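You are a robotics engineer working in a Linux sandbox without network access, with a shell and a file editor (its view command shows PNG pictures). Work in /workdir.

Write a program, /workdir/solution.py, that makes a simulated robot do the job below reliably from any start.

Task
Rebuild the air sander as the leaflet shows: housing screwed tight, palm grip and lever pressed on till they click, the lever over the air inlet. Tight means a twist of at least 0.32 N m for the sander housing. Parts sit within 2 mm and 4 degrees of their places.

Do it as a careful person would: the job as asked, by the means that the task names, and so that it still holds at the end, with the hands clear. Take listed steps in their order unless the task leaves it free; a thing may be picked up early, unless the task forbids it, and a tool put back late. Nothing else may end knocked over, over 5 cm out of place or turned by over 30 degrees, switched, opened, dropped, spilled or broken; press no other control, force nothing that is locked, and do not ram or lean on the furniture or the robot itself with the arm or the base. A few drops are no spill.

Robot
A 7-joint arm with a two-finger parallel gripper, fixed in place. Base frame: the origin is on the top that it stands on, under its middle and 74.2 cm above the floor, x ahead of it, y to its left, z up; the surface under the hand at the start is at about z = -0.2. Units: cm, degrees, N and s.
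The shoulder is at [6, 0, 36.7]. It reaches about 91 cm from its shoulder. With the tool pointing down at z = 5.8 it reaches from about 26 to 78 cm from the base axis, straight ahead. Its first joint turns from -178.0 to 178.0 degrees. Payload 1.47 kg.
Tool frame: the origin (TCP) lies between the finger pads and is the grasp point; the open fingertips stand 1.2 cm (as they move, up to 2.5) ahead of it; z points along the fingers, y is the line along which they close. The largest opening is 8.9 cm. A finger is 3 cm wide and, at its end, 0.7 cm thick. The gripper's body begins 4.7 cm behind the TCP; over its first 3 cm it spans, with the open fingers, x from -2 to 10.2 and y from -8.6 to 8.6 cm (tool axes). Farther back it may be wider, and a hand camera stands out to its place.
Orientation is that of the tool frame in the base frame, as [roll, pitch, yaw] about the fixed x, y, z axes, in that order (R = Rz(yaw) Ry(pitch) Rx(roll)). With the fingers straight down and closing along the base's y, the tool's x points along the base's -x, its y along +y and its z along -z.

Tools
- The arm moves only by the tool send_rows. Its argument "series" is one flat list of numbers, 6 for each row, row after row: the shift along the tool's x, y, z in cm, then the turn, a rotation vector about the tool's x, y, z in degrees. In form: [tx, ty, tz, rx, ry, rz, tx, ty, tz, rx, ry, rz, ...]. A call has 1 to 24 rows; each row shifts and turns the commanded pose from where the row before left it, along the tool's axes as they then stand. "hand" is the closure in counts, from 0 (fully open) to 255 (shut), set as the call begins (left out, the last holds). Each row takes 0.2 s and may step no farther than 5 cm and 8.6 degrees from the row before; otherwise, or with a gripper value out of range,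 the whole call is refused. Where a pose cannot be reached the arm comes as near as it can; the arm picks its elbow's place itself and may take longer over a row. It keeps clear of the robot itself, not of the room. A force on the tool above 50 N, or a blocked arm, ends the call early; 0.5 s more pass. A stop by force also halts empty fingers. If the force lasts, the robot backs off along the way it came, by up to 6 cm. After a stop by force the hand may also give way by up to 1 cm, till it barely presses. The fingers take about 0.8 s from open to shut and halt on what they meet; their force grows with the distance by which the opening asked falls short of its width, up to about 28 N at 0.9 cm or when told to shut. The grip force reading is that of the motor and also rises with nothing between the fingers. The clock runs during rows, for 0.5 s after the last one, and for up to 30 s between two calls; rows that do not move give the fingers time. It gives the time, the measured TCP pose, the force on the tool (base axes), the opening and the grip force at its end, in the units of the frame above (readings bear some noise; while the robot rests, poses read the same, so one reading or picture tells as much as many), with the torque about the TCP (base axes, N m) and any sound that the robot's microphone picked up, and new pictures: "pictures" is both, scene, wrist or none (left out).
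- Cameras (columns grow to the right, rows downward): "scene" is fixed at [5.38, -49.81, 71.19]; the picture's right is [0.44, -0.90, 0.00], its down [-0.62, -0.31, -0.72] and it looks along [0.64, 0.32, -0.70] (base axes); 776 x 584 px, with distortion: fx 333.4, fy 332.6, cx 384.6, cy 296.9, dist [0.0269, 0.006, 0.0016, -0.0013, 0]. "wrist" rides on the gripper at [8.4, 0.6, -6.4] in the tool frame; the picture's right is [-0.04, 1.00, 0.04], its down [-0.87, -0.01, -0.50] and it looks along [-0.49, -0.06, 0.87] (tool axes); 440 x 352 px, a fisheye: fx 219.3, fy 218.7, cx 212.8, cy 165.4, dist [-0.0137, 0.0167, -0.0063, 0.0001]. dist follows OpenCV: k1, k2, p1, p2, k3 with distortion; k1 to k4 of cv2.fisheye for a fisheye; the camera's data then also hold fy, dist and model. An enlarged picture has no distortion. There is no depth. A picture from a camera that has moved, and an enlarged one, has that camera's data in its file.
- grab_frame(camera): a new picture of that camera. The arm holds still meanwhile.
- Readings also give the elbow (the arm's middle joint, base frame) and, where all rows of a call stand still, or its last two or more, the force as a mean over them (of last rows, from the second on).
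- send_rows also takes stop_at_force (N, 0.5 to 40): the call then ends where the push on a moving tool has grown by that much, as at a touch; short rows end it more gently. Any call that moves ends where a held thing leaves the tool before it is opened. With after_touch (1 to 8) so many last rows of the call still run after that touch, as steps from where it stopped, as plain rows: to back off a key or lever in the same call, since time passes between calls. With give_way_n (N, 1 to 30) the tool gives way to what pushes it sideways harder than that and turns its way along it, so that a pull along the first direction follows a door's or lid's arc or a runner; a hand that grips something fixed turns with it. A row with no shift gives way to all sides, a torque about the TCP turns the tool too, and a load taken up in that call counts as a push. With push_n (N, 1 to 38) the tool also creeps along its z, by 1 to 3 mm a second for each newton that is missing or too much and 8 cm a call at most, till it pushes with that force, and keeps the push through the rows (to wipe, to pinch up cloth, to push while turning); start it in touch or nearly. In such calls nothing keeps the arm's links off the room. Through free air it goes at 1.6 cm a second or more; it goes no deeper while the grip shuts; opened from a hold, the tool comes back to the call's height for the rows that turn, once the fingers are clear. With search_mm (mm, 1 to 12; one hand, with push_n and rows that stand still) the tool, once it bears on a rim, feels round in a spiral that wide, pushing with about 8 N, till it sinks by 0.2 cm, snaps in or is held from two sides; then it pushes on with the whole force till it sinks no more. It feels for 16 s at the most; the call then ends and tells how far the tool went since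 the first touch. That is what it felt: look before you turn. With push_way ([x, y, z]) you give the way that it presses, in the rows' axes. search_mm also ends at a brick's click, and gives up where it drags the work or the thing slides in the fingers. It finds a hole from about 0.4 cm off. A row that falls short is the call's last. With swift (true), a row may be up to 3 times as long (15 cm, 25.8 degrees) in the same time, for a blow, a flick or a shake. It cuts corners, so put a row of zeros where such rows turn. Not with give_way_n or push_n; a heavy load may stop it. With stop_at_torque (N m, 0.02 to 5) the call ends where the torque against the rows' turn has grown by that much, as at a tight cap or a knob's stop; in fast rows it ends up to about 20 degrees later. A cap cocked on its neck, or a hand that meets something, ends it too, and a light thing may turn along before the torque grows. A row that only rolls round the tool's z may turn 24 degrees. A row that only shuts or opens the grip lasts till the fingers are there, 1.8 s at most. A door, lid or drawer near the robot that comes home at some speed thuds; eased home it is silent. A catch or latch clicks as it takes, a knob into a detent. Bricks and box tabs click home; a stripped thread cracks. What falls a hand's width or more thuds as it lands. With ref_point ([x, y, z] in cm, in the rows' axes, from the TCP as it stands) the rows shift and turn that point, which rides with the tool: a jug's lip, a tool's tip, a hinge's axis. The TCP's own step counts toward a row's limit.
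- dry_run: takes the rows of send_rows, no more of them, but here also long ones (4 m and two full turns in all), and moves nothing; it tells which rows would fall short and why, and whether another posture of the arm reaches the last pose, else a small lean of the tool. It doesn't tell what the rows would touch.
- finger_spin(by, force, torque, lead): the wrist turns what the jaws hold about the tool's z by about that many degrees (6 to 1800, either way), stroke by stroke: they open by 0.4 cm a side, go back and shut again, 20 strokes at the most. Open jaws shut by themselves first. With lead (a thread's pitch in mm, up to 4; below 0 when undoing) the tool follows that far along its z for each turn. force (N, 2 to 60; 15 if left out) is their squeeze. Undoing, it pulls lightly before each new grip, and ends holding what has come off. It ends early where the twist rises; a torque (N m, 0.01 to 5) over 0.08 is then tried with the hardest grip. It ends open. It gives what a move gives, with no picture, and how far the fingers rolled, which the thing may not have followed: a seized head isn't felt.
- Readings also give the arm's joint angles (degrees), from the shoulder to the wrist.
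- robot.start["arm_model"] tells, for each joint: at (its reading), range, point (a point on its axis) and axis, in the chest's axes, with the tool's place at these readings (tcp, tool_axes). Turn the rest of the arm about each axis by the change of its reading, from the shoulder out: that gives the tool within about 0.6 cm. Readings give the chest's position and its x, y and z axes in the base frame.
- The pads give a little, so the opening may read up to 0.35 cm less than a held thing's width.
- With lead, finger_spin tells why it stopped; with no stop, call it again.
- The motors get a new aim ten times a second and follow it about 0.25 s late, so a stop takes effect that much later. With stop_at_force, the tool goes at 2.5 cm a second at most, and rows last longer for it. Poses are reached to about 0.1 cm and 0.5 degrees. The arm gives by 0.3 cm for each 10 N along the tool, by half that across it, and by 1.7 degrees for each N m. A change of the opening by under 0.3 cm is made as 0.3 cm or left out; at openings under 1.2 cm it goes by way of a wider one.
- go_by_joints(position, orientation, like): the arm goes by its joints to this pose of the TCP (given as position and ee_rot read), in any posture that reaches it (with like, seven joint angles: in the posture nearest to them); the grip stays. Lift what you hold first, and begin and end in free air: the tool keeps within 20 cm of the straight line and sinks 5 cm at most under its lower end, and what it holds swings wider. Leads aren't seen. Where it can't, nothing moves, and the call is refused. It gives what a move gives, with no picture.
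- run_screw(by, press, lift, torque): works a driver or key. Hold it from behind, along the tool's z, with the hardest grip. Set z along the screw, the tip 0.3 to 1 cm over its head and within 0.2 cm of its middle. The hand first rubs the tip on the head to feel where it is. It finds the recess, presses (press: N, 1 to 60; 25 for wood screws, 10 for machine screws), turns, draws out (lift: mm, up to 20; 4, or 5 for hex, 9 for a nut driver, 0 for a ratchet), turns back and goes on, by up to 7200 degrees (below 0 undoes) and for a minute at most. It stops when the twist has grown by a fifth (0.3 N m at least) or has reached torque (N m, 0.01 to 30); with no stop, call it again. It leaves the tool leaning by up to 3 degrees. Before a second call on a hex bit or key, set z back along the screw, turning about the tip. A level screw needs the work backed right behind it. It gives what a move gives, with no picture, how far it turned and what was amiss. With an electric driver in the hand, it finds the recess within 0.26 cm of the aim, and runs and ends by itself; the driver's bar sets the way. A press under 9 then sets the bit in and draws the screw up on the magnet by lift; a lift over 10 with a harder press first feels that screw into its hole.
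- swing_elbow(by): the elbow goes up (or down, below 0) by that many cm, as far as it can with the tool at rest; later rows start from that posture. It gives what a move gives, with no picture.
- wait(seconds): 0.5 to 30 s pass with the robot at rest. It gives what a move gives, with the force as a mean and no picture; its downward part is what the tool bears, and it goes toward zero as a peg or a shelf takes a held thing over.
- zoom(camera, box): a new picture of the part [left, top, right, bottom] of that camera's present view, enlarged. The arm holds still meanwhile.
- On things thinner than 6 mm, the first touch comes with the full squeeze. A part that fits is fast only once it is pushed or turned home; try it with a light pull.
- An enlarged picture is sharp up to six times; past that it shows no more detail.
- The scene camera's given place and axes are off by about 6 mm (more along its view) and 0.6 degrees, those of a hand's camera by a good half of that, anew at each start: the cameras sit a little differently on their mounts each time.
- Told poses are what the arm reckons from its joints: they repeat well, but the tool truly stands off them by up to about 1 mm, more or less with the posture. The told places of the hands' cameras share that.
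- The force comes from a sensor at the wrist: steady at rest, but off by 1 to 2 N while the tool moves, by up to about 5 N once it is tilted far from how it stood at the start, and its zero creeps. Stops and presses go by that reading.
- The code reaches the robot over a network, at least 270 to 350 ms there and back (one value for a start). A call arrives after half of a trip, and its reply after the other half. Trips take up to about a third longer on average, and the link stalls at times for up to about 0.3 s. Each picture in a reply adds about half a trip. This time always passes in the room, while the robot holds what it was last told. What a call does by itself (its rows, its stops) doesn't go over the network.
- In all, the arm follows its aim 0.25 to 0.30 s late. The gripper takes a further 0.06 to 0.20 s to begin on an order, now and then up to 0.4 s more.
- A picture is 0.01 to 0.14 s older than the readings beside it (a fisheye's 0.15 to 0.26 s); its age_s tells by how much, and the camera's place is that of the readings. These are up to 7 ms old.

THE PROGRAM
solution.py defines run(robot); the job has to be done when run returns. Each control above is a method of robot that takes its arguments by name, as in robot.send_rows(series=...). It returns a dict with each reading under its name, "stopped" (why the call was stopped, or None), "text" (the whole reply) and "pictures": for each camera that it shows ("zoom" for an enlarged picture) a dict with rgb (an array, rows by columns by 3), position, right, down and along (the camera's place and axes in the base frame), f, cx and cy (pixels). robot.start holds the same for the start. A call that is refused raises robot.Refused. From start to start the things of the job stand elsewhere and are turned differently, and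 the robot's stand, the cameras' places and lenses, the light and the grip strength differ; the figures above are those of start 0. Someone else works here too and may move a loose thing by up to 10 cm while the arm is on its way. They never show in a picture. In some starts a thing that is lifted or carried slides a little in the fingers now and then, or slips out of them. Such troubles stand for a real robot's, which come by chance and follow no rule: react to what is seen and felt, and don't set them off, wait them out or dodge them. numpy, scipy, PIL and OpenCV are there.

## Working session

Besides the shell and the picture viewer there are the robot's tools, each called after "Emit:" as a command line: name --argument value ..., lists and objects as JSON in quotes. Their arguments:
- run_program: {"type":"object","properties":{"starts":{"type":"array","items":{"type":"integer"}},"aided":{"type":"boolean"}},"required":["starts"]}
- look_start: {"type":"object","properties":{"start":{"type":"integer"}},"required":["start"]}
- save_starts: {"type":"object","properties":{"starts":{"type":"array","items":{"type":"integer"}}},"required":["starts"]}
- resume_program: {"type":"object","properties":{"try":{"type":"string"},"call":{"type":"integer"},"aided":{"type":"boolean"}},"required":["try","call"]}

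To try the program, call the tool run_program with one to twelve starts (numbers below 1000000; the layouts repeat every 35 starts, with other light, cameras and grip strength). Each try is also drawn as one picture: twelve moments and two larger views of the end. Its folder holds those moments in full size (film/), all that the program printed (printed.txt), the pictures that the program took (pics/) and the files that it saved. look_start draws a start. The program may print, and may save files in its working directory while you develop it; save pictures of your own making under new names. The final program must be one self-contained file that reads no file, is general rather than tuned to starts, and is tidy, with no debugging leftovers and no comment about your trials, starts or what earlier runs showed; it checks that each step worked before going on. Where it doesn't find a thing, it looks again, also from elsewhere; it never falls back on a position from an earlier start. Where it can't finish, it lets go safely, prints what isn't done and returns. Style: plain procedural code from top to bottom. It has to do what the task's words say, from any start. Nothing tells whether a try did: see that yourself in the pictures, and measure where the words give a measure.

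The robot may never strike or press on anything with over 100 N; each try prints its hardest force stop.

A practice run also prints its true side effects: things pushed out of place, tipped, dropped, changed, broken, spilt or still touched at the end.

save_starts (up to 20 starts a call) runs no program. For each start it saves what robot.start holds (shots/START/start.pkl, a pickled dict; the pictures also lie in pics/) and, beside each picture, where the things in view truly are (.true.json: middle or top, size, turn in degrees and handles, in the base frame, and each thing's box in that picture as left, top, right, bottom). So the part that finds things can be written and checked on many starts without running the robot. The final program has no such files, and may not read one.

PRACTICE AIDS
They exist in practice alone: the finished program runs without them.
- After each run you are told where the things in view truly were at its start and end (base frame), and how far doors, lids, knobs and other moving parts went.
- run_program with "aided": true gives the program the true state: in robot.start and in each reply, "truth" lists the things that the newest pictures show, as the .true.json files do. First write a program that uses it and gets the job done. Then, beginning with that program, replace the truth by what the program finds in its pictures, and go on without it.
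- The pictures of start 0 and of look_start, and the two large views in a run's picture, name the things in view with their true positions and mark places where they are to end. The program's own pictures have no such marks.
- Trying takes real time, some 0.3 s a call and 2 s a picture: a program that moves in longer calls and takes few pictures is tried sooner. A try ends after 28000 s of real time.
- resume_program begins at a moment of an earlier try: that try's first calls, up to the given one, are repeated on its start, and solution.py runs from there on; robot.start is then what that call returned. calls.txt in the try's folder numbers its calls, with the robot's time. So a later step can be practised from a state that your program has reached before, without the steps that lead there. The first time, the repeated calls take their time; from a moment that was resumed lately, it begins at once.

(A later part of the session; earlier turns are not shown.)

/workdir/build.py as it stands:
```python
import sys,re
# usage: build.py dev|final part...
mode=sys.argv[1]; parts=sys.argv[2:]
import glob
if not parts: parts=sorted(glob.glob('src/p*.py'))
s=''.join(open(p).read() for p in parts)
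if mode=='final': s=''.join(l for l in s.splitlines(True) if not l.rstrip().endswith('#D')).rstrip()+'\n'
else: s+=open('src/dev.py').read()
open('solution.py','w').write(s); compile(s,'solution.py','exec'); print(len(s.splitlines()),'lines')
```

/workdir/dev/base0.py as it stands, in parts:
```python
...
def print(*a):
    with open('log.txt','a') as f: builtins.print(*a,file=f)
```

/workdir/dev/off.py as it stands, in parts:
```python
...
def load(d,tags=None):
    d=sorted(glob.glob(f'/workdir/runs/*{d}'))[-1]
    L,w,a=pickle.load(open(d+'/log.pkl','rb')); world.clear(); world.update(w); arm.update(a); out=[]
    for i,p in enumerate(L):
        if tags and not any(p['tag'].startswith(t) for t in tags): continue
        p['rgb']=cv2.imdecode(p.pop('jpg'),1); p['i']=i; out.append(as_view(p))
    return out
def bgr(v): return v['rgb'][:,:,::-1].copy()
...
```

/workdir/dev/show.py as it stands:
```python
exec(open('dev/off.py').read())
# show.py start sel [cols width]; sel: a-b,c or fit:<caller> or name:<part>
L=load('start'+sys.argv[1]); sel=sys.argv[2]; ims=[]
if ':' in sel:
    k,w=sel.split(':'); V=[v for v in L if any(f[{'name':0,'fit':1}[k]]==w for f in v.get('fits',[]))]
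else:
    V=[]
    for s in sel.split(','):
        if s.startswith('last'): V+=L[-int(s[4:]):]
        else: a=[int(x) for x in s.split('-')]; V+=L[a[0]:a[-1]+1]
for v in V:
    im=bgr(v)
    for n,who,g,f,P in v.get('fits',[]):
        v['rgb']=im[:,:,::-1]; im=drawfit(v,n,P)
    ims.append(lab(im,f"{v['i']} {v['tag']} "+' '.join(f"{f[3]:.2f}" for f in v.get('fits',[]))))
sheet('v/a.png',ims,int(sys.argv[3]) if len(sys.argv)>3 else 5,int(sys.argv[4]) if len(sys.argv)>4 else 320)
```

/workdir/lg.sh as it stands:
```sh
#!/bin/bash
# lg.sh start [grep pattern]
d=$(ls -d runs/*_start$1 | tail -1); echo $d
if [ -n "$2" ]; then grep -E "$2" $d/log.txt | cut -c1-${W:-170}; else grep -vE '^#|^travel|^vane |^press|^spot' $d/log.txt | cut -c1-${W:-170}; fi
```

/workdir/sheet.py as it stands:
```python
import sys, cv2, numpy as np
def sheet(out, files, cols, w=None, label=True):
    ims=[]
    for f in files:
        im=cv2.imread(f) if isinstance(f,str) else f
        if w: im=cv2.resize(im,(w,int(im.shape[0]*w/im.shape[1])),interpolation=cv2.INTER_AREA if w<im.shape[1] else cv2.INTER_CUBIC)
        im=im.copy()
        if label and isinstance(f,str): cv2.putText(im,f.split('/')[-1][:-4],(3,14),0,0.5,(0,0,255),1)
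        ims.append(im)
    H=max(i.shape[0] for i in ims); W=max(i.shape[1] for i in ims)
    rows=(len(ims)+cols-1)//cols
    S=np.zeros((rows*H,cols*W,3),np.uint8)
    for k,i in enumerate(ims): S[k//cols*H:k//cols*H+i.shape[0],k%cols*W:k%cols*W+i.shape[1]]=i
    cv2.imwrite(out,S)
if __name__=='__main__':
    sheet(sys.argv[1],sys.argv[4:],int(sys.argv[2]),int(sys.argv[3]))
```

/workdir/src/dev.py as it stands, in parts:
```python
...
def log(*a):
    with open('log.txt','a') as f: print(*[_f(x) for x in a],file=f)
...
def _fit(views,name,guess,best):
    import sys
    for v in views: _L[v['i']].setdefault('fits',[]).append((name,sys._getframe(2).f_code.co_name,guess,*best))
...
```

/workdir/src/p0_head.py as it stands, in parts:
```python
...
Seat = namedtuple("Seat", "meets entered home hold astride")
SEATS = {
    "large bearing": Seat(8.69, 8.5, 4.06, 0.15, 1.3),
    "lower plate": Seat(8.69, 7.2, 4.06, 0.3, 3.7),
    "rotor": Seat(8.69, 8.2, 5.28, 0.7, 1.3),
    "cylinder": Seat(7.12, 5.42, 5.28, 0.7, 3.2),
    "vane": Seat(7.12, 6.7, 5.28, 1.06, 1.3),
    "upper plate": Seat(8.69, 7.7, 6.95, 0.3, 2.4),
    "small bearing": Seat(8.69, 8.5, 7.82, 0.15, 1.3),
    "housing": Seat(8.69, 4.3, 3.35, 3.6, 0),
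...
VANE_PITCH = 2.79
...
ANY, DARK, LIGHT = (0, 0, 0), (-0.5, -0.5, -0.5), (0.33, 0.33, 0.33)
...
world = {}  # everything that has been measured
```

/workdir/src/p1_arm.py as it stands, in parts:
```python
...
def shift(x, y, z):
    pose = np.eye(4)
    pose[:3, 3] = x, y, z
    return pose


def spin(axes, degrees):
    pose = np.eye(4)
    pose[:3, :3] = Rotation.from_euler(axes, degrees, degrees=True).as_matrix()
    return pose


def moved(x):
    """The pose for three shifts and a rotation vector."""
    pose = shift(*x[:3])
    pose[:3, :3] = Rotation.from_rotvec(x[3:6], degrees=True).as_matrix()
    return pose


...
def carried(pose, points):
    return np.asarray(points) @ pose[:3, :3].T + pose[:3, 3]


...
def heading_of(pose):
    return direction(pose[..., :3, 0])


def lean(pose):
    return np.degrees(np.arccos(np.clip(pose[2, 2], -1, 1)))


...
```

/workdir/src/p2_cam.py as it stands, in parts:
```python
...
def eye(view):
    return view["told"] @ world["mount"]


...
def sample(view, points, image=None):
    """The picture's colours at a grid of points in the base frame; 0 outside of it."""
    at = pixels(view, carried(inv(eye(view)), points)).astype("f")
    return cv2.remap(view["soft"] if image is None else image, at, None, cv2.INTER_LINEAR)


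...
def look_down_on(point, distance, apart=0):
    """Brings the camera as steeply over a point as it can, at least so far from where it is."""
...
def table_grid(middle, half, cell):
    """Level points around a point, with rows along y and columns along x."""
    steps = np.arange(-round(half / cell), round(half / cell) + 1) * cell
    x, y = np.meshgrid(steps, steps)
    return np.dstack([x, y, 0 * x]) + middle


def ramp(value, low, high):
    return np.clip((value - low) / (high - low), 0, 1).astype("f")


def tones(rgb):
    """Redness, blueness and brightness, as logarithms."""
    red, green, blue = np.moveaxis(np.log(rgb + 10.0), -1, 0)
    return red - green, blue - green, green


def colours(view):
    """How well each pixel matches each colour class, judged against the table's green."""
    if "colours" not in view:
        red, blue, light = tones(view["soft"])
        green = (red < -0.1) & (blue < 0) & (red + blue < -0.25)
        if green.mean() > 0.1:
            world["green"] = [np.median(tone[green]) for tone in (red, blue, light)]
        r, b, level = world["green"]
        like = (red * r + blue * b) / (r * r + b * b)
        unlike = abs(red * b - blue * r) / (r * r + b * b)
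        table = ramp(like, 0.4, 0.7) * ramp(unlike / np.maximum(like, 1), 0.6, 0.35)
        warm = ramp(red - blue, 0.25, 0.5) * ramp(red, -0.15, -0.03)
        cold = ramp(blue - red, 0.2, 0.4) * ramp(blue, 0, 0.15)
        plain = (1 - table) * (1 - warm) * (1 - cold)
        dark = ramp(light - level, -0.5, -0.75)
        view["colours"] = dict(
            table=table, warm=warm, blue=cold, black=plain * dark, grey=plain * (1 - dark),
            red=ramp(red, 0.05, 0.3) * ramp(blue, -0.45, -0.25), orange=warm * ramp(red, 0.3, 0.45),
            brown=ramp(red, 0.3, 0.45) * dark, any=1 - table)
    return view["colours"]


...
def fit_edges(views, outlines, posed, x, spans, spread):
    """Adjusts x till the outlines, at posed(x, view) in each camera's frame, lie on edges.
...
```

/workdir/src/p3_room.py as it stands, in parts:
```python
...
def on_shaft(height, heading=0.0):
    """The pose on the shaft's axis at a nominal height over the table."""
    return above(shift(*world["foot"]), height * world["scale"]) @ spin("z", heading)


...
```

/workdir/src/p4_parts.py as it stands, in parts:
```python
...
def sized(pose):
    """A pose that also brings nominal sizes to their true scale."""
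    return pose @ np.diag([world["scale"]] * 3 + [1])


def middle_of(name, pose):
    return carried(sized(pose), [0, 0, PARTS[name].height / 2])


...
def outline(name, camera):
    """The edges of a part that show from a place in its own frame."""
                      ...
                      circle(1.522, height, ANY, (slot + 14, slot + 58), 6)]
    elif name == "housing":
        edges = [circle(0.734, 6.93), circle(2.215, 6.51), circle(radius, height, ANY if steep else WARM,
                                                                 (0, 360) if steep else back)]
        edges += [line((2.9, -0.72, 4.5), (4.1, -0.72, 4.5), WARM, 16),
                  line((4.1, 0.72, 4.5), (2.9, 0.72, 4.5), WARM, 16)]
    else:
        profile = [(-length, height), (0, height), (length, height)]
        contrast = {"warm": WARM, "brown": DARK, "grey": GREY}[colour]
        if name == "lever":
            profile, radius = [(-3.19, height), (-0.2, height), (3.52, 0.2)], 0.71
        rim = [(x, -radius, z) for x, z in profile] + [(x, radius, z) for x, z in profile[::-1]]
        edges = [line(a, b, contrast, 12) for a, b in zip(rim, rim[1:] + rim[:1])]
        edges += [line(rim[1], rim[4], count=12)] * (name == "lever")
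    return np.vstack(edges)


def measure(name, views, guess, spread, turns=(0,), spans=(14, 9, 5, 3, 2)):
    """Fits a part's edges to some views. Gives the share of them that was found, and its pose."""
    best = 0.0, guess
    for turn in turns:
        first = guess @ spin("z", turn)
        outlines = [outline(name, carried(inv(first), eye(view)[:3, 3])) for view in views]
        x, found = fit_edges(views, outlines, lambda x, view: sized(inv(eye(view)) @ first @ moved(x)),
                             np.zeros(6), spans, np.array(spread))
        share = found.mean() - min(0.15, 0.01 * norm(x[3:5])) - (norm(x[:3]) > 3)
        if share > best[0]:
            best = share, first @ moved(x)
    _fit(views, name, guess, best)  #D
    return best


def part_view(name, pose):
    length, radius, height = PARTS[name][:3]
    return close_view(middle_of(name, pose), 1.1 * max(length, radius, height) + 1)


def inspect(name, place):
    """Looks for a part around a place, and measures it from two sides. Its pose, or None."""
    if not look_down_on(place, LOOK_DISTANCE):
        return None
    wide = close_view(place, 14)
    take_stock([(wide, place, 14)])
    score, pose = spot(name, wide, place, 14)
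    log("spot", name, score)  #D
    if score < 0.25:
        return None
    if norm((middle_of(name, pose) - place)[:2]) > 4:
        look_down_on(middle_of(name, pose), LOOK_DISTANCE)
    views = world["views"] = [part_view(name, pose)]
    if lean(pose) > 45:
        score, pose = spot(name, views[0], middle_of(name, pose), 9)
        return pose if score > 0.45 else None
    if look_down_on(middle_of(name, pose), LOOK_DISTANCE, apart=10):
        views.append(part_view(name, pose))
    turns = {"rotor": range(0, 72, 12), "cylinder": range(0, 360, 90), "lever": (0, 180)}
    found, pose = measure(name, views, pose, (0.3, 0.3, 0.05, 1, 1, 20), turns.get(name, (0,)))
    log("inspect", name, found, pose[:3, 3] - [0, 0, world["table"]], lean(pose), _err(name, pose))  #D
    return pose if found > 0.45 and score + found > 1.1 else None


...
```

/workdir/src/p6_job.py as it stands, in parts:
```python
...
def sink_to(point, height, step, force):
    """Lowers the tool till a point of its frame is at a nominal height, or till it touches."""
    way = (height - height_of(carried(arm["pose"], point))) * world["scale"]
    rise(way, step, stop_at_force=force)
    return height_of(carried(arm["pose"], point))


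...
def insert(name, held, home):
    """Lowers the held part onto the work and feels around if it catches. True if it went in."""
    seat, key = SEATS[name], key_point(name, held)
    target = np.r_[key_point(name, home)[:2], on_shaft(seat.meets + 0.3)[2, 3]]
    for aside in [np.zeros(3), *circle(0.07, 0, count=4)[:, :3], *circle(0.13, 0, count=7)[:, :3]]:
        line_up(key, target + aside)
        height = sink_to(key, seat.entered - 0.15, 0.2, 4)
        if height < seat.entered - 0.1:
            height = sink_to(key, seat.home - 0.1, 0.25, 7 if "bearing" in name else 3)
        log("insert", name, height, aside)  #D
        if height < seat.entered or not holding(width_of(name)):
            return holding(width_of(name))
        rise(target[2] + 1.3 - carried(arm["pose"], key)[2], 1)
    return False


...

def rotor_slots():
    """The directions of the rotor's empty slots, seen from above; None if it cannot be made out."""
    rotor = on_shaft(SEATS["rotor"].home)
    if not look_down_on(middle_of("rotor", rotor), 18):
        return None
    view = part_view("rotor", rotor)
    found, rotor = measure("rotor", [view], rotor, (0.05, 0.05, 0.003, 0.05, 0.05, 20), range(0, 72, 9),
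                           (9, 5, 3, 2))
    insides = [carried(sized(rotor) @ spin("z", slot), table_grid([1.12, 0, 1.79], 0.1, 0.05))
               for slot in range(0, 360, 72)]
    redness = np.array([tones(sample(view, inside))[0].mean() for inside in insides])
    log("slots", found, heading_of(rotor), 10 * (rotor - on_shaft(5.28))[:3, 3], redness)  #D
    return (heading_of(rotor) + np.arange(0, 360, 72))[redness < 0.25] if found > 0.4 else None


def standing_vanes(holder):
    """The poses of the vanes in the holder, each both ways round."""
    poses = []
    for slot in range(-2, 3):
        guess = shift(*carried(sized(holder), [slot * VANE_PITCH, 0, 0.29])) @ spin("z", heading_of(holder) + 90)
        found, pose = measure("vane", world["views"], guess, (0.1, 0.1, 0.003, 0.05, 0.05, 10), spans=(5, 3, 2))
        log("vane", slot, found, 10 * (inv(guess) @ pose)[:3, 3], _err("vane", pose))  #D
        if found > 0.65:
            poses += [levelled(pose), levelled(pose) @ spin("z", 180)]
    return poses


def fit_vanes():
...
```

Emit:
run_program --starts '[177,209]' --aided true

```text
start 177: the program ran to its end; ended at 405 s after 252 calls; force stops 0; side effects: none; picture: runs/025_start177/film.png
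truly, at the start (base frame, cm): large bearing middle [55.3, -18.2, 0.4], turned -5.0 degrees; lower end plate middle [51.9, -11.4, 0.8], turned 161.0 degrees; slotted rotor middle [41.0, -40.8, 1.0], turned 81.0 degrees; motor cylinder middle [60.9, -11.1, 1.0], turned 90.0 degrees; rotor vane middle [73.4, -29.6, 1.3], turned 105.0 degrees; rotor vane middle [70.6, -30.4, 1.3], turned 105.0 degrees; rotor vane middle [67.8, -31.1, 1.3], turned 105.0 degrees; rotor vane middle [64.9, -31.9, 1.3], turned 105.0 degrees; rotor vane middle [62.1, -32.7, 1.3], turned -72.0 degrees; upper end plate middle [38.4, -35.9, 0.6], turned 111.0 degrees; small bearing middle [56.5, -40.1, 0.4], turned 34.0 degrees; sander housing middle [35.1, -19.1, 2.1], turned -47.0 degrees; palm grip middle [67.5, -22.6, 0.6], turned 60.0 degrees; throttle lever middle [23.9, -28.6, 0.5], turned -153.0 degrees
truly, at the end (base frame, cm): lower end plate middle [50.0, -26.2, 5.1], turned 138.0 degrees; slotted rotor middle [50.0, -26.2, 6.5], turned 75.0 degrees; motor cylinder middle [50.0, -26.3, 6.6], turned 65.0 degrees; rotor vane middle [73.4, -29.6, 1.3], turned 105.0 degrees; rotor vane middle [70.6, -30.4, 1.3], turned 105.0 degrees; rotor vane middle [67.8, -31.1, 1.3], turned 105.0 degrees; rotor vane middle [64.9, -31.9, 1.3], turned 105.0 degrees; rotor vane middle [62.1, -32.7, 1.3], turned -72.0 degrees; upper end plate middle [38.4, -35.9, 0.6], turned 111.0 degrees; small bearing middle [56.5, -40.1, 0.4], turned 34.0 degrees; sander housing middle [35.1, -19.1, 2.1], turned -47.0 degrees; palm grip middle [67.5, -22.6, 0.6], turned 60.0 degrees; throttle lever middle [23.9, -28.6, 0.5], turned -153.0 degrees; vane holder middle [67.8, -31.1, 0.5], turned -165.0 degrees
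Not done: vanes, upper end plate, small bearing, housing, palm grip, lever, putting the vane holder back

start 209: the program ran to its end; ended at 434 s after 272 calls; force stops 0; side effects: none; picture: runs/025_start209/film.png
truly, at the start (base frame, cm): large bearing middle [32.5, -45.9, 0.3], turned -95.0 degrees; lower end plate middle [47.6, -50.4, 0.6], turned 24.0 degrees; slotted rotor middle [56.7, -23.7, 0.8], turned -167.0 degrees; motor cylinder middle [3.3, -30.3, 0.8], turned 165.0 degrees; rotor vane middle [63.9, -43.2, 1.2], turned 74.0 degrees; rotor vane middle [61.2, -42.2, 1.2], turned 70.0 degrees; rotor vane middle [58.5, -41.3, 1.2], turned 70.0 degrees; rotor vane middle [55.8, -40.3, 1.2], turned 70.0 degrees; rotor vane middle [53.1, -39.3, 1.2], turned -105.0 degrees; upper end plate middle [37.9, -25.4, 0.5], turned -52.0 degrees; small bearing middle [48.5, -22.5, 0.3], turned -23.0 degrees; sander housing middle [26.6, -34.0, 1.9], turned -81.0 degrees; palm grip middle [61.0, -16.5, 0.5], turned -162.0 degrees; throttle lever middle [30.3, -19.9, 0.3], turned 179.0 degrees
truly, at the end (base frame, cm): lower end plate middle [41.1, -34.6, 4.8], turned 24.0 degrees; slotted rotor middle [41.1, -34.6, 6.2], turned -153.0 degrees; motor cylinder middle [41.1, -34.6, 6.3], turned -149.0 degrees; rotor vane middle [63.9, -43.2, 1.2], turned 74.0 degrees; rotor vane middle [61.2, -42.2, 1.2], turned 70.0 degrees; rotor vane middle [58.5, -41.3, 1.2], turned 70.0 degrees; rotor vane middle [55.8, -40.3, 1.2], turned 70.0 degrees; rotor vane middle [53.1, -39.3, 1.2], turned -105.0 degrees; upper end plate middle [37.9, -25.4, 0.5], turned -52.0 degrees; small bearing middle [48.5, -22.5, 0.3], turned -23.0 degrees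; sander housing middle [26.6, -34.0, 1.9], turned -81.0 degrees; palm grip middle [61.0, -16.5, 0.5], turned -162.0 degrees; throttle lever middle [30.3, -19.9, 0.3], turned 179.0 degrees; vane holder middle [58.5, -41.3, 0.4], turned 160.0 degrees
Not done: vanes, upper end plate, small bearing, housing, palm grip, lever, putting the vane holder back
```

```bash
cd /workdir && ./lg.sh 177; ./lg.sh 177 '^vane|^press' ; ./lg.sh 209 '^in hand|^insert|^RES|^vane|^slots|^lined'; python3 dev/show.py 177 fit:check_hold; cp v/a.png v/b.png; python3 dev/show.py 177 last5; python3 sheet.py v/a.png 1 1600 v/b.png v/a.png
```

```text
runs/025_start177
===== finding the fixture
fixture [ 49.851 -25.864   0.7  ] 0.904
fixture [ 50.051 -26.464   0.7  ] 0.893
coarse [ -0.016  -0.128   0.294  -0.331  -0.035  49.907 -26.263  -0.4     1.059] 0.595
fine [  0.011  -0.172   0.231  -0.058  -0.316  49.908 -26.262  -0.322   1.054] 0.859
touch 0.336 [ 0.5 -0.5  0.6]
===== large bearing
inspect large bearing 0.991 [ 55.331 -18.282  -0.106] 0.889 TRUE err [ 0.3 -0.8 -0.5] yaw 3 tilt 0
again large bearing 1.000 [ 0.005 -0.068  0.188] 0.875
in hand large bearing 0.998 d [-0.004 -0.236 -0.997] axis [-0.082 -0.01 ] TRUE err [ 0.1 -0.8  0.4] yaw 4 tilt 0
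lined up [0.159 0.38  0.119]
insert large bearing 8.495 [0. 0. 0.]
lined up [ 0.216  0.661 -0.429]
RESULT large bearing -0.026 
===== lower end plate
inspect lower plate 0.868 [ 51.936 -11.479  -0.211] 0.699 TRUE err [ 0.3 -0.8 -2.2] yaw -159 tilt 0
again lower plate 0.893 [-0.216  0.013 -0.002] 1.678
in hand lower plate 0.788 d [ 1.206 -0.161 -0.98 ] axis [0.499 0.07 ] TRUE err [-0.8 -0.6 -0.8] yaw -159 tilt 0
lined up [-0.276  0.057  0.18 ]
insert lower plate 7.113 [0. 0. 0.]
lined up [ 0.147 -0.309  0.301]
RESULT lower plate -0.001 
===== rotor
inspect rotor 0.716 [ 41.052 -40.73   -0.039] 3.395 TRUE err [ 0.3  0.2 -0.7] yaw 0 tilt 0
again rotor 0.737 [-0.129 -0.12  -0.009] 0.634
in hand rotor 0.861 d [0.102 0.022 0.004] axis [-0.669  0.435] TRUE err [-0. -1.  0.] yaw -0 tilt 0
lined up [ 0.095  0.405 -0.347]
insert rotor 5.256 [0. 0. 0.]
lined up [0.761 0.135 0.271]
RESULT rotor 0.017 
===== cylinder
inspect cylinder 0.716 [ 60.966 -11.017  -0.169] 3.907 TRUE err [ 0.5  0.2 -1.8] yaw 4 tilt 0
again cylinder 0.651 [-0.131 -0.159 -0.013] 0.370
in hand cylinder 0.751 d [-0.233 -0.567 -0.12 ] axis [ 0.918 -0.119] TRUE err [-0.6 -0.3 -1.3] yaw 28 tilt 0
lined up [-0.042 -0.179 -0.223]
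insert cylinder 5.363 [0. 0. 0.]
lined up [ 0.154 -0.561  0.08 ]
RESULT cylinder 0.004 
===== vanes
slots 0.827 3.441 [0.174 0.215 0.001] [-0.043 -0.064 -0.059 -0.057 -0.07 ]
inspect holder 0.922 [ 67.713 -31.203  -0.044] 0.849 TRUE err [-0.9 -1.1  0.1] yaw 0 tilt 0
cpu 16.331
runs/025_start177
press large bearing 4.414 [ 0.5 -0.2  0.7]
press large bearing 4.414 [-2.4  1.5  6.9]
press large bearing 4.309 [-3.8  2.  10.3]
press large bearing 4.224 [-4.7  2.3 14.5]
press large bearing 4.214 [-5.9  2.3 19.4]
press large bearing 4.006 [-4.7  3.  20. ]
press large bearing 3.892 [-4.7  2.4 23.2]
press large bearing 3.636 [-3.2  1.3 23.1]
press large bearing 3.332 [-3.2  1.8 22.5]
press large bearing 3.143 [-1.7  1.5 22.2]
press large bearing 2.820 [-1.7  1.3 22.5]
press large bearing 2.564 [-1.6  1.3 22. ]
press large bearing 2.260 [-1.7  1.1 22.3]
press large bearing 1.995 [-0.5  0.4 21.7]
press large bearing 1.682 [-0.1  0.4 21.9]
press large bearing 1.445 [-0.2  0.6 21.7]
press large bearing 1.084 [ 0.1  0.3 21.7]
press large bearing 0.818 [-0.5  0.6 21.7]
press large bearing 0.505 [-1.9 -0.2 21.7]
press large bearing 0.287 [-0.5  0.4 21.7]
press large bearing 0.002 [-0.4  0.5 22.3]
press large bearing -0.007 [-2.8  2.1 27.7]
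press large bearing -0.017 [-5.7  2.7 34.4]
press large bearing -0.026 [-7.   3.4 39.8]
press lower plate -0.001 [ 0.4 -0.3  0.8]
press rotor 0.017 [ 0.1 -0.5  1.4]
press cylinder 0.004 [ 0.1 -0.1  1.3]
vane -2 0.389 [-0.356 -0.675  0.   ] TRUE err [ 0.1 -0.6 -1.7] yaw -2 tilt 0
vane -1 0.437 [-0.142 -0.862 -0.002] TRUE err [ 0.6 -0.6 -1.3] yaw -0 tilt 0
vane 0 0.542 [ 0.378 -0.709  0.003] TRUE err [-0.3 -0.5 -0.8] yaw 0 tilt 0
vane 1 0.507 [ 0.38  -0.595  0.003] TRUE err [-0.1  0.2 -0.4] yaw -2 tilt 0
vane 2 0.535 [ 0.435 -0.038  0.002] TRUE err [-0.2 -0.2  0. ] yaw -1 tilt 0
runs/025_start209
in hand large bearing 0.998 d [-0.157  0.317 -0.499] axis [-0.21   0.142] TRUE err [ 0.1 -1.   0.5] yaw 94 tilt 0
lined up [-0.184  0.364 -0.301]
insert large bearing 8.513 [0. 0. 0.]
lined up [ 0.011  0.259 -0.401]
insert large bearing 8.513 [0.049 0.049 0.   ]
lined up [ 0.021  0.159 -0.501]
insert large bearing 8.494 [-0.049  0.049  0.   ]
lined up [ 0.216  0.058 -0.062]
RESULT large bearing -0.005 
in hand lower plate 0.876 d [-1.497 -0.11  -0.233] axis [0.999 0.11 ] TRUE err [-0.4 -0.  -0.6] yaw -24 tilt 0
lined up [-0.006  0.121  0.845]
insert lower plate 7.585 [0. 0. 0.]
lined up [-0.111  0.116 -0.155]
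insert lower plate 7.585 [0.049 0.049 0.   ]
lined up [-0.101  0.016  0.045]
insert lower plate 4.006 [-0.049  0.049  0.   ]
lined up [-0.444 -0.181 -0.432]
RESULT lower plate 0.026 
in hand rotor 0.788 d [ 0.476 -0.268  0.208] axis [-0.682 -0.173] TRUE err [ 0.2 -0.2  0.7] yaw 0 tilt 0
lined up [-0.589 -0.027  0.011]
insert rotor 5.264 [0. 0. 0.]
lined up [ 0.208 -0.411 -0.063]
RESULT rotor -0.004 
in hand cylinder 0.737 d [-0.913  1.32  -0.074] axis [0.91  0.533] TRUE err [-0.2 -0.5 -0. ] yaw -35 tilt 0
lined up [-0.403  0.328 -0.141]
insert cylinder 5.255 [0. 0. 0.]
lined up [-0.084 -0.142  0.947]
RESULT cylinder 0.014 
slots 0.836 62.913 [ 0.128  0.104 -0.001] [-0.11  -0.111 -0.089 -0.119 -0.082]
vane -2 0.604 [-0.108  0.269  0.003] TRUE err [ 0.8 -0.8 -1.3] yaw 1 tilt 0
vane -1 0.542 [-0.443  0.094 -0.001] TRUE err [ 0.8 -0.6 -1.1] yaw 0 tilt 0
vane 0 0.542 [-0.42  -0.271  0.005] TRUE err [ 0.5  0.3 -1. ] yaw 0 tilt 0
vane 1 0.535 [-0.212 -0.325  0.001] TRUE err [ 0.4 -0.  -0.8] yaw -0 tilt 0
vane 2 0.549 [-0.029 -0.406 -0.001] TRUE err [ 0.3 -0.3 -0.6] yaw -1 tilt 0
```

View /workdir/v/a.png

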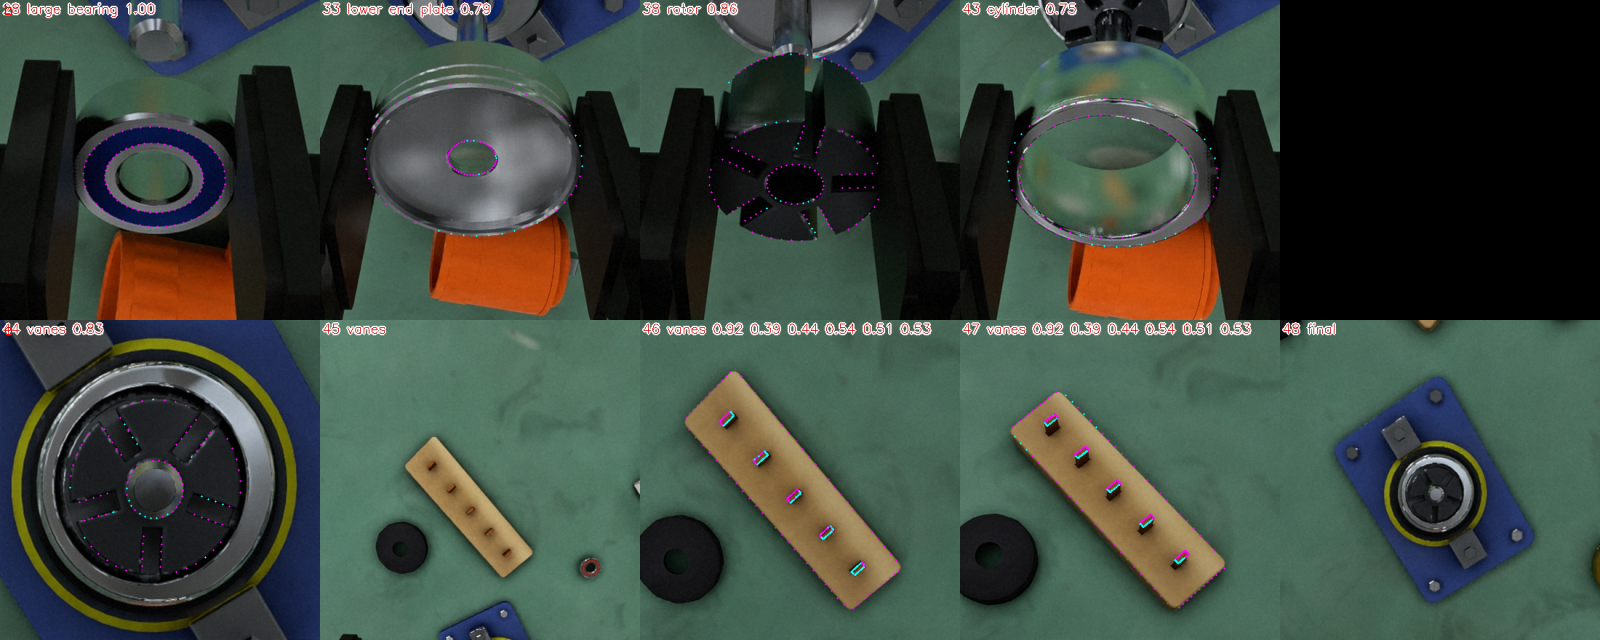

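```bash
cd /workdir && cat > /tmp/a.py <<'E'
exec(open('dev/off.py').read())
ims=[]
for d in (177,209):
    L=load(f'start{d}')
    for v in L[-3:-1]: ims.append(cv2.resize(bgr(v)[140:300,140:300],None,fx=2.5,fy=2.5,interpolation=cv2.INTER_CUBIC))
    for v in L[-3:-1]:
        H=world['parts']['holder']
        print(d,[np.round(np.mean(tones(sample(v,carried(sized(H),table_grid([k*2.79,0,2.08],.1,.05)))),(1,2)),2) for k in (-2,0,2,.5)])
sheet('v/a.png',ims,4)
E
python3 /tmp/a.py
```

```text
177 [array([ 0.55, -0.76,  4.27], dtype=float32), array([ 0.54, -0.74,  4.28], dtype=float32), array([ 0.55, -0.75,  4.28], dtype=float32), array([ 0.25, -0.49,  4.71], dtype=float32)]
177 [array([ 0.57, -0.82,  4.09], dtype=float32), array([ 0.6 , -0.84,  4.04], dtype=float32), array([ 0.6 , -0.81,  4.12], dtype=float32), array([ 0.23, -0.48,  4.78], dtype=float32)]
209 [array([ 0.68, -0.58,  4.34], dtype=float32), array([ 0.69, -0.57,  4.3 ], dtype=float32), array([ 0.72, -0.62,  4.23], dtype=float32), array([ 0.2 , -0.68,  4.89], dtype=float32)]
209 [array([ 0.69, -0.62,  4.31], dtype=float32), array([ 0.65, -0.62,  4.39], dtype=float32), array([ 0.61, -0.62,  4.43], dtype=float32), array([ 0.21, -0.67,  4.87], dtype=float32)]
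```

View /workdir/v/a.png

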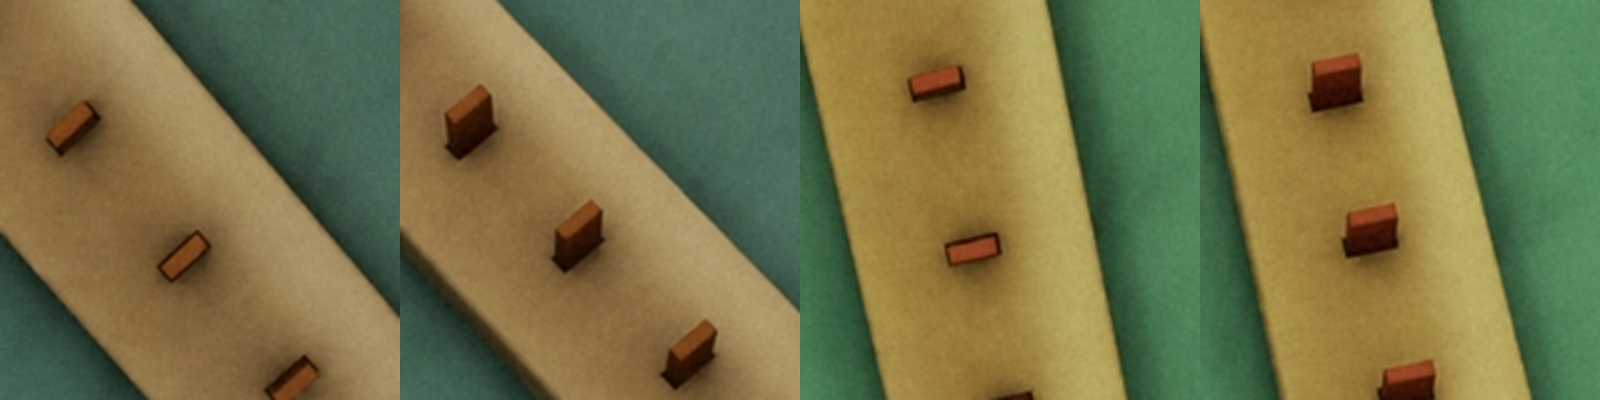

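```bash
cd /workdir && cat > ed.py <<'E'
def sub(f,a,b,n=1):
    p='/workdir/src/'+[x for x in __import__('os').listdir('/workdir/src') if x.startswith(f)][0]; s=open(p).read()
    assert s.count(a)>=1,('missing',f,a[:60]); assert n==0 or s.count(a)==n,('many',f,a[:60],s.count(a))
    open(p,'w').write(s.replace(a,b))
def fn(f,name,text):
    import re
    p='/workdir/src/'+[x for x in __import__('os').listdir('/workdir/src') if x.startswith(f)][0]; s=open(p).read()
    a=s.index(f'\ndef {name}(')+1; m=re.search(r'\n\n\n',s[a:]); b=a+m.end()
    open(p,'w').write(s[:a]+(text.strip('\n')+'\n\n\n' if text else '')+s[b:])
E
python3 - <<'E'
from ed import *
fn('p6','standing_vanes','''
def standing_vanes(holder):
    """The poses of the vanes in the holder, each both ways round."""
    poses = []
    for along in np.arange(-2, 3) * VANE_PITCH:
        if all(redness(view, holder, [along, 0, 2.08]) > redness(view, holder, [along, 1.4, 1]) + 0.15
               for view in world["views"]):
            foot = shift(*carried(sized(holder), [along, 0, 0.29]))
            poses += [foot @ spin("z", heading_of(holder) + turn) for turn in (90, -90)]
    log("vanes", len(poses) // 2)  #D
    return poses
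''')
fn('p6','rotor_slots','''
def redness(view, pose, point):
    """How red a view is around a nominal point of a part."""
    return tones(sample(view, carried(sized(pose), table_grid(point, 0.1, 0.05))))[0].mean()


def rotor_slots():
    """The directions of the rotor's empty slots, seen from above; None if it cannot be made out."""
    rotor = on_shaft(SEATS["rotor"].home)
    if not look_down_on(middle_of("rotor", rotor), 18):
        return None
    view = part_view("rotor", rotor)
    found, rotor = measure("rotor", [view], rotor, (0.05, 0.05, 0.003, 0.05, 0.05, 20), range(0, 72, 9),
                           (9, 5, 3, 2))
    slots = np.arange(0, 360, 72)
    red = np.array([redness(view, rotor @ spin("z", slot), [1.12, 0, 1.79]) for slot in slots])
    log("slots", found, heading_of(rotor), 10 * (rotor - on_shaft(5.28))[:3, 3], red)  #D
    return heading_of(rotor) + slots[red < 0.25] if found > 0.4 else None
''')
fn('p4','measure','''
def measure(name, views, guess, spread, turns=(0,), spans=(14, 9, 5, 3, 2)):
    """Fits a part's edges to some views. Gives the share of them that was found, and its pose.

    The told places of later views may be a little off against the first.
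    """
    def posed(x, view):
        return sized(inv(eye(view)) @ shift(*x[6:] * (view is not views[0]), 0) @ first @ moved(x))

    best = 0.0, guess
    for turn in turns:
        first = guess @ spin("z", turn)
        outlines = [outline(name, carried(inv(first), eye(view)[:3, 3])) for view in views]
        x, found = fit_edges(views, outlines, posed, np.zeros(8), spans, np.r_[spread, 0.1, 0.1])
        share = found.mean() - min(0.15, 0.01 * norm(x[3:5])) - (norm(x[:3]) > 3)
        if share > best[0]:
            best = share, first @ moved(x)
    _fit(views, name, guess, best)  #D
    return best
''')
sub('p4','"brown": DARK','"brown": ANY')
sub('p4','''    return pose if found > 0.45 and''','''    if lean(pose) < 6 and pose[2, 3] < world["table"] + 0.5:
        pose = shift(*middle_of(name, pose)[:2], world["table"]) @ spin("z", heading_of(pose))
    return pose if found > 0.45 and''')
sub('p2',"brown=ramp(red, 0.3, 0.45) * dark","brown=ramp(red, 0.35, 0.5)")
sub('p0','Seat(8.69, 8.5, 4.06','Seat(8.69, 8.58, 4.06'); sub('p0','Seat(8.69, 8.5, 7.82','Seat(8.69, 8.58, 7.82'); sub('p0','Seat(8.69, 7.2, 4.06','Seat(7.6, 7.4, 4.06')
sub('p6','''        height = sink_to(key, seat.entered - 0.15, 0.2, 4)
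        if height < seat.entered - 0.1:''','''        height = sink_to(key, seat.entered - 0.25, 0.2, 4)
        if height < seat.entered:''')
E
python3 build.py dev
```

```text
1424 lines
```

Emit:
run_program --starts '[177,209]' --aided true

```text
start 177: the program ran to its end; ended at 1050 s after 621 calls; force stops 1, the hardest at 50 N; side effects: none; picture: runs/026_start177/film.png
truly, at the start (base frame, cm): large bearing middle [55.3, -18.2, 0.4], turned -5.0 degrees; lower end plate middle [51.9, -11.4, 0.8], turned 161.0 degrees; slotted rotor middle [41.0, -40.8, 1.0], turned 81.0 degrees; motor cylinder middle [60.9, -11.1, 1.0], turned 90.0 degrees; rotor vane middle [73.4, -29.6, 1.3], turned 105.0 degrees; rotor vane middle [70.6, -30.4, 1.3], turned 105.0 degrees; rotor vane middle [67.8, -31.1, 1.3], turned 105.0 degrees; rotor vane middle [64.9, -31.9, 1.3], turned 105.0 degrees; rotor vane middle [62.1, -32.7, 1.3], turned -72.0 degrees; upper end plate middle [38.4, -35.9, 0.6], turned 111.0 degrees; small bearing middle [56.5, -40.1, 0.4], turned 34.0 degrees; sander housing middle [35.1, -19.1, 2.1], turned -47.0 degrees; palm grip middle [67.5, -22.6, 0.6], turned 60.0 degrees; throttle lever middle [23.9, -28.6, 0.5], turned -153.0 degrees
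truly, at the end (base frame, cm): sander housing middle [48.3, -25.7, 7.5], turned 164.0 degrees; palm grip middle [67.5, -22.6, 0.6], turned 60.0 degrees; throttle lever middle [23.9, -28.6, 0.5], turned -153.0 degrees; vane holder middle [59.0, -11.2, 0.5], turned -165.0 degrees
Not done: housing, palm grip, lever, putting the vane holder back

start 209: the program ran to its end; ended at 702 s after 440 calls; force stops 0; side effects: none; picture: runs/026_start209/film.png
truly, at the start (base frame, cm): large bearing middle [32.5, -45.9, 0.3], turned -95.0 degrees; lower end plate middle [47.6, -50.4, 0.6], turned 24.0 degrees; slotted rotor middle [56.7, -23.7, 0.8], turned -167.0 degrees; motor cylinder middle [3.3, -30.3, 0.8], turned 165.0 degrees; rotor vane middle [63.9, -43.2, 1.2], turned 74.0 degrees; rotor vane middle [61.2, -42.2, 1.2], turned 70.0 degrees; rotor vane middle [58.5, -41.3, 1.2], turned 70.0 degrees; rotor vane middle [55.8, -40.3, 1.2], turned 70.0 degrees; rotor vane middle [53.1, -39.3, 1.2], turned -105.0 degrees; upper end plate middle [37.9, -25.4, 0.5], turned -52.0 degrees; small bearing middle [48.5, -22.5, 0.3], turned -23.0 degrees; sander housing middle [26.6, -34.0, 1.9], turned -81.0 degrees; palm grip middle [61.0, -16.5, 0.5], turned -162.0 degrees; throttle lever middle [30.3, -19.9, 0.3], turned 179.0 degrees
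truly, at the end (base frame, cm): lower end plate middle [41.1, -34.6, 4.8], turned 25.0 degrees; slotted rotor middle [41.1, -34.6, 6.2], turned -156.0 degrees; motor cylinder middle [41.1, -34.6, 6.3], turned -145.0 degrees; rotor vane middle [37.8, -46.5, 1.2], turned 92.0 degrees; rotor vane middle [41.2, -35.8, 6.2], turned -86.0 degrees; rotor vane middle [41.6, -33.6, 6.2], turned 58.0 degrees; rotor vane middle [40.0, -35.1, 6.2], turned -155.0 degrees; rotor vane middle [40.3, -33.8, 6.2], turned -45.0 degrees; upper end plate middle [37.9, -25.4, 0.5], turned -52.0 degrees; small bearing middle [48.5, -22.5, 0.3], turned -23.0 degrees; sander housing middle [26.6, -34.0, 1.9], turned -81.0 degrees; palm grip middle [61.0, -16.5, 0.5], turned -162.0 degrees; throttle lever middle [30.3, -19.9, 0.3], turned 179.0 degrees; vane holder middle [32.1, -46.7, 0.4], turned -178.0 degrees
Not done: vanes, upper end plate, small bearing, housing, palm grip, lever, putting the vane holder back
```

```bash
cd /workdir && W=130 ./lg.sh 177 | sed -n '/= vanes/,$p' | grep -v '^lined\|^inspect holder'; W=230 ./lg.sh 177 . | tail -22;  W=130 ./lg.sh 209 '^vanes|^move|^insert v|^in hand v|^again v|left the'
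```

```text
===== vanes
slots 0.864 5.863 [ 0.046  0.337 -0.001] [-0.047 -0.055 -0.059 -0.053 -0.065]
vanes 5
again vane 0.986 [ 0.024 -0.084 -0.   ] 0.003
in hand vane 0.000 d [0. 0. 0.] axis [-0.1  0.2] TRUE err [ 1.4 -1.7  3. ] yaw -0 tilt 1
insert vane 6.037 [0. 0. 0.]
slots 0.809 5.967 [-0.16   0.624 -0.001] [-0.039 -0.054  0.569 -0.058 -0.07 ]
vanes 4
again vane 1.000 [ 0.006 -0.044 -0.   ] 0.003
in hand vane 0.000 d [0. 0. 0.] axis [0.  0.1] TRUE err [-1.6 -2.   2.1] yaw 0 tilt 2
insert vane 6.082 [0. 0. 0.]
slots 0.809 3.638 [ 0.086  0.256 -0.001] [-0.05   0.581  0.576 -0.05  -0.067]
vanes 3
again vane 0.958 [ 0.015 -0.024 -0.   ] 0.003
in hand vane 0.000 d [0. 0. 0.] axis [-0.2 -0.1] TRUE err [ 0.7 -0.3  2.4] yaw -0 tilt 1
insert vane 6.079 [0. 0. 0.]
slots 0.855 2.834 [0.071 0.27  0.003] [-0.044  0.568  0.58   0.563 -0.065]
vanes 2
move holder cost 0.000 opening 6.897
again holder 0.940
slots 0.809 2.675 [-0.093 -0.008  0.004] [-0.046  0.569  0.581  0.565 -0.069]
vanes 2
again vane 0.986 [-0.048  0.09  -0.   ] 0.001
in hand vane 0.000 d [0. 0. 0.] axis [ 0.2 -0.1] TRUE err [-0.7 -0.8 -0.9] yaw -1 tilt 0
insert vane 6.048 [0. 0. 0.]
slots 0.836 3.249 [-0.303  0.467 -0.   ] [-0.043  0.576  0.57   0.559  0.569]
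vanes 1
again vane 1.000 [-0.047  0.087  0.   ] 0.002
in hand vane 0.839 d [ 0.68  -0.071  0.074] axis [-3.333 -0.09 ] TRUE err [ 0.  -1.4 -0.6] yaw 0 tilt 1
insert vane 6.130 [0. 0. 0.]
slots 0.791 5.296 [-0.084  0.542 -0.001] [0.574 0.587 0.572 0.568 0.562]
===== upper end plate
inspect upper plate 0.865 [ 38.301 -35.92    0.203] 0.115 TRUE err [-1.  -0.2  2.6] yaw -112 tilt 0
again upper plate 0.838 [-0.039  0.046  0.   ] 0.389
in hand upper plate 0.721 d [ 1.336 -0.01  -1.745] axis [0.249 0.254] TRUE err [ 0.3 -1.3  1.3] yaw -109 tilt 0
insert upper plate 6.983 [0. 0. 0.]
RESULT upper plate -0.073 
===== small bearing
inspect small bearing 0.998 [ 56.445 -40.156   0.   ] 0.182 TRUE err [-0.5 -0.5  0.7] yaw -30 tilt 0
again small bearing 1.000 [ 0.036 -0.018 -0.   ] 0.003
in hand small bearing 0.994 d [-0.051  0.266  0.268] axis [-0.294 -0.271] TRUE err [-0.2 -1.2  0.5] yaw -29 tilt 0
insert small bearing 8.482 [0. 0. 0.]
RESULT small bearing -0.181 
===== housing
again housing 0.916
inspect housing 0.771 [ 34.763 -17.226   0.004] 0.136 TRUE err [-1.7 -0.4  0. ] yaw -3 tilt 0
again housing 0.597 [ 0.026 -0.036 -0.   ] 0.005
in hand housing 0.647 d [-11.574   0.261   3.156] axis [ 5.276 -0.083] TRUE err [-3.9 -8.1 -5.2] yaw -4 tilt 0
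insert housing 3.770 [0. 0. 0.]
stroke 3.827 0.070
stroke 3.846 0.050
stroke 3.827 0.060
stroke 3.827 0.060
stroke 3.846 0.060
stroke 3.751 0.450
cpu 29.887
#603 1017.2 send [49.91, -26.26, 12.46] F [0.4, 0.3, 1.1] Tz -0.010 w 6.930  stops so far: 1, the hardest at 50 N
#604 1020.6 send [49.94, -26.29, 12.46] F [0.7, 0.3, 1.0] Tz -0.020 w 6.930  stops so far: 1, the hardest at 50 N
#605 1021.8 go_b [49.92, -26.27, 12.69] F [-0.1, 0.5, 0.6] Tz -0.010 w 6.930 [-29  26  -1 119   1  35 -90] stops so far: 1, the hardest at 50 N
#606 1023.9 send [49.9, -26.24, 9.9] F [0.8, 0.3, 0.9] Tz -0.010 w 6.930 {'stop_at_force': 8} stops so far: 1, the hardest at 50 N
#607 1025.8 send [49.91, -26.25, 9.93] F [0.6, 0.2, 0.8] Tz -0.010 w 5.680 {'hand': 255} stops so far: 1, the hardest at 50 N
#608 1029.2 send [49.91, -26.25, 9.91] F [0.6, 0.7, 1.9] Tz -0.270 w 5.680 {'push_n': 4, 'stop_at_torque': 0.15} stops so far: 1, the hardest at 50 N | stopped in row 11: the torque grew by the amount asked; the commanded pose is 
#609 1030.5 send [49.91, -26.25, 9.91] F [0.2, 0.0, 1.1] Tz 0.280 w 5.680  stops so far: 1, the hardest at 50 N
#610 1031.7 send [49.91, -26.25, 9.91] F [0.2, -0.1, 0.9] Tz 0.320 w 5.680  stops so far: 1, the hardest at 50 N
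#611 1033.0 send [49.91, -26.25, 9.91] F [0.4, 0.4, 0.9] Tz 0.350 w 5.680  stops so far: 1, the hardest at 50 N
#612 1034.3 send [49.91, -26.25, 9.91] F [0.4, 0.8, 0.9] Tz 0.410 w 5.680  stops so far: 1, the hardest at 50 N
#613 1035.7 send [49.91, -26.24, 9.91] F [0.3, -0.2, 0.9] Tz 0.450 w 5.680  stops so far: 1, the hardest at 50 N
stroke 3.751 0.450
#614 1037.5 send [49.92, -26.23, 9.91] F [0.1, 0.5, 0.6] Tz -0.010 w 6.930 {'hand': 57} stops so far: 1, the hardest at 50 N
#615 1038.8 send [49.91, -26.26, 12.45] F [0.5, 1.0, 1.1] Tz -0.010 w 6.930  stops so far: 1, the hardest at 50 N
#616 1042.1 send [49.9, -26.22, 12.5] F [0.6, 0.7, 1.0] Tz -0.010 w 6.930  stops so far: 1, the hardest at 50 N
#617 1043.4 send [49.95, -26.26, 16.57] F [0.6, 0.5, 0.8] Tz -0.010 w 6.930  stops so far: 1, the hardest at 50 N
#618 1045.1 send [49.96, -26.27, 16.54] F [0.5, 0.6, 0.9] Tz -0.010 w 8.880 {'hand': 0} stops so far: 1, the hardest at 50 N
travel [ 44.144 -22.728  36.499] ends [ 3.243 13.308] gap 2.000 via 0
#619 1048.0 go_b [44.12, -22.72, 36.52] F [0.5, 1.0, 0.7] Tz -0.090 w 8.880 [-31 -19   1 136   0  45   0] stops so far: 1, the hardest at 50 N
#620 1049.4 wait [44.15, -22.74, 36.52] F [0.8, 0.8, 1.1] Tz -0.090 w 8.880  stops so far: 1, the hardest at 50 N
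#621 pic 102 zoom final
cpu 29.887
runs/026_start209
vanes 5
again vane 0.972 [0.058 0.069 0.   ] 0.002
in hand vane 0.000 d [0. 0. 0.] axis [-0.2 -0. ] TRUE err [-0.7  0.8 -0.7] yaw -0 tilt 0
insert vane 7.045 [0. 0. 0.]
insert vane 7.026 [0.049 0.049 0.   ]
insert vane 6.987 [-0.049  0.049  0.   ]
insert vane 7.026 [-0.049 -0.049  0.   ]
insert vane 7.035 [ 0.049 -0.049  0.   ]
insert vane 7.037 [0.117 0.056 0.   ]
insert vane 6.104 [0.029 0.127 0.   ]
vanes 4
again vane 0.944 [ 0.042 -0.018 -0.   ] 0.001
in hand vane 0.000 d [0. 0. 0.] axis [-0.1  0. ] TRUE err [-0.2 -0.6 -0.3] yaw 0 tilt 1
insert vane 6.023 [0. 0. 0.]
vanes 3
again vane 0.944 [0.07  0.031 0.   ] 0.001
in hand vane 0.777 d [ 0.022  0.437 -0.52 ] axis [-0.156  0.222] TRUE err [-0.7  0.3  0.6] yaw 12 tilt 1
insert vane 6.132 [0. 0. 0.]
vanes 2
again vane 0.958 [ 0.074 -0.012 -0.   ] 0.002
in hand vane 0.000 d [0. 0. 0.] axis [-0.1 -0. ] TRUE err [-0.5 -0.2 -0.2] yaw -0 tilt 1
insert vane 5.988 [0. 0. 0.]
vanes 1
move holder cost 0.000 opening 6.808
vanes 0
```

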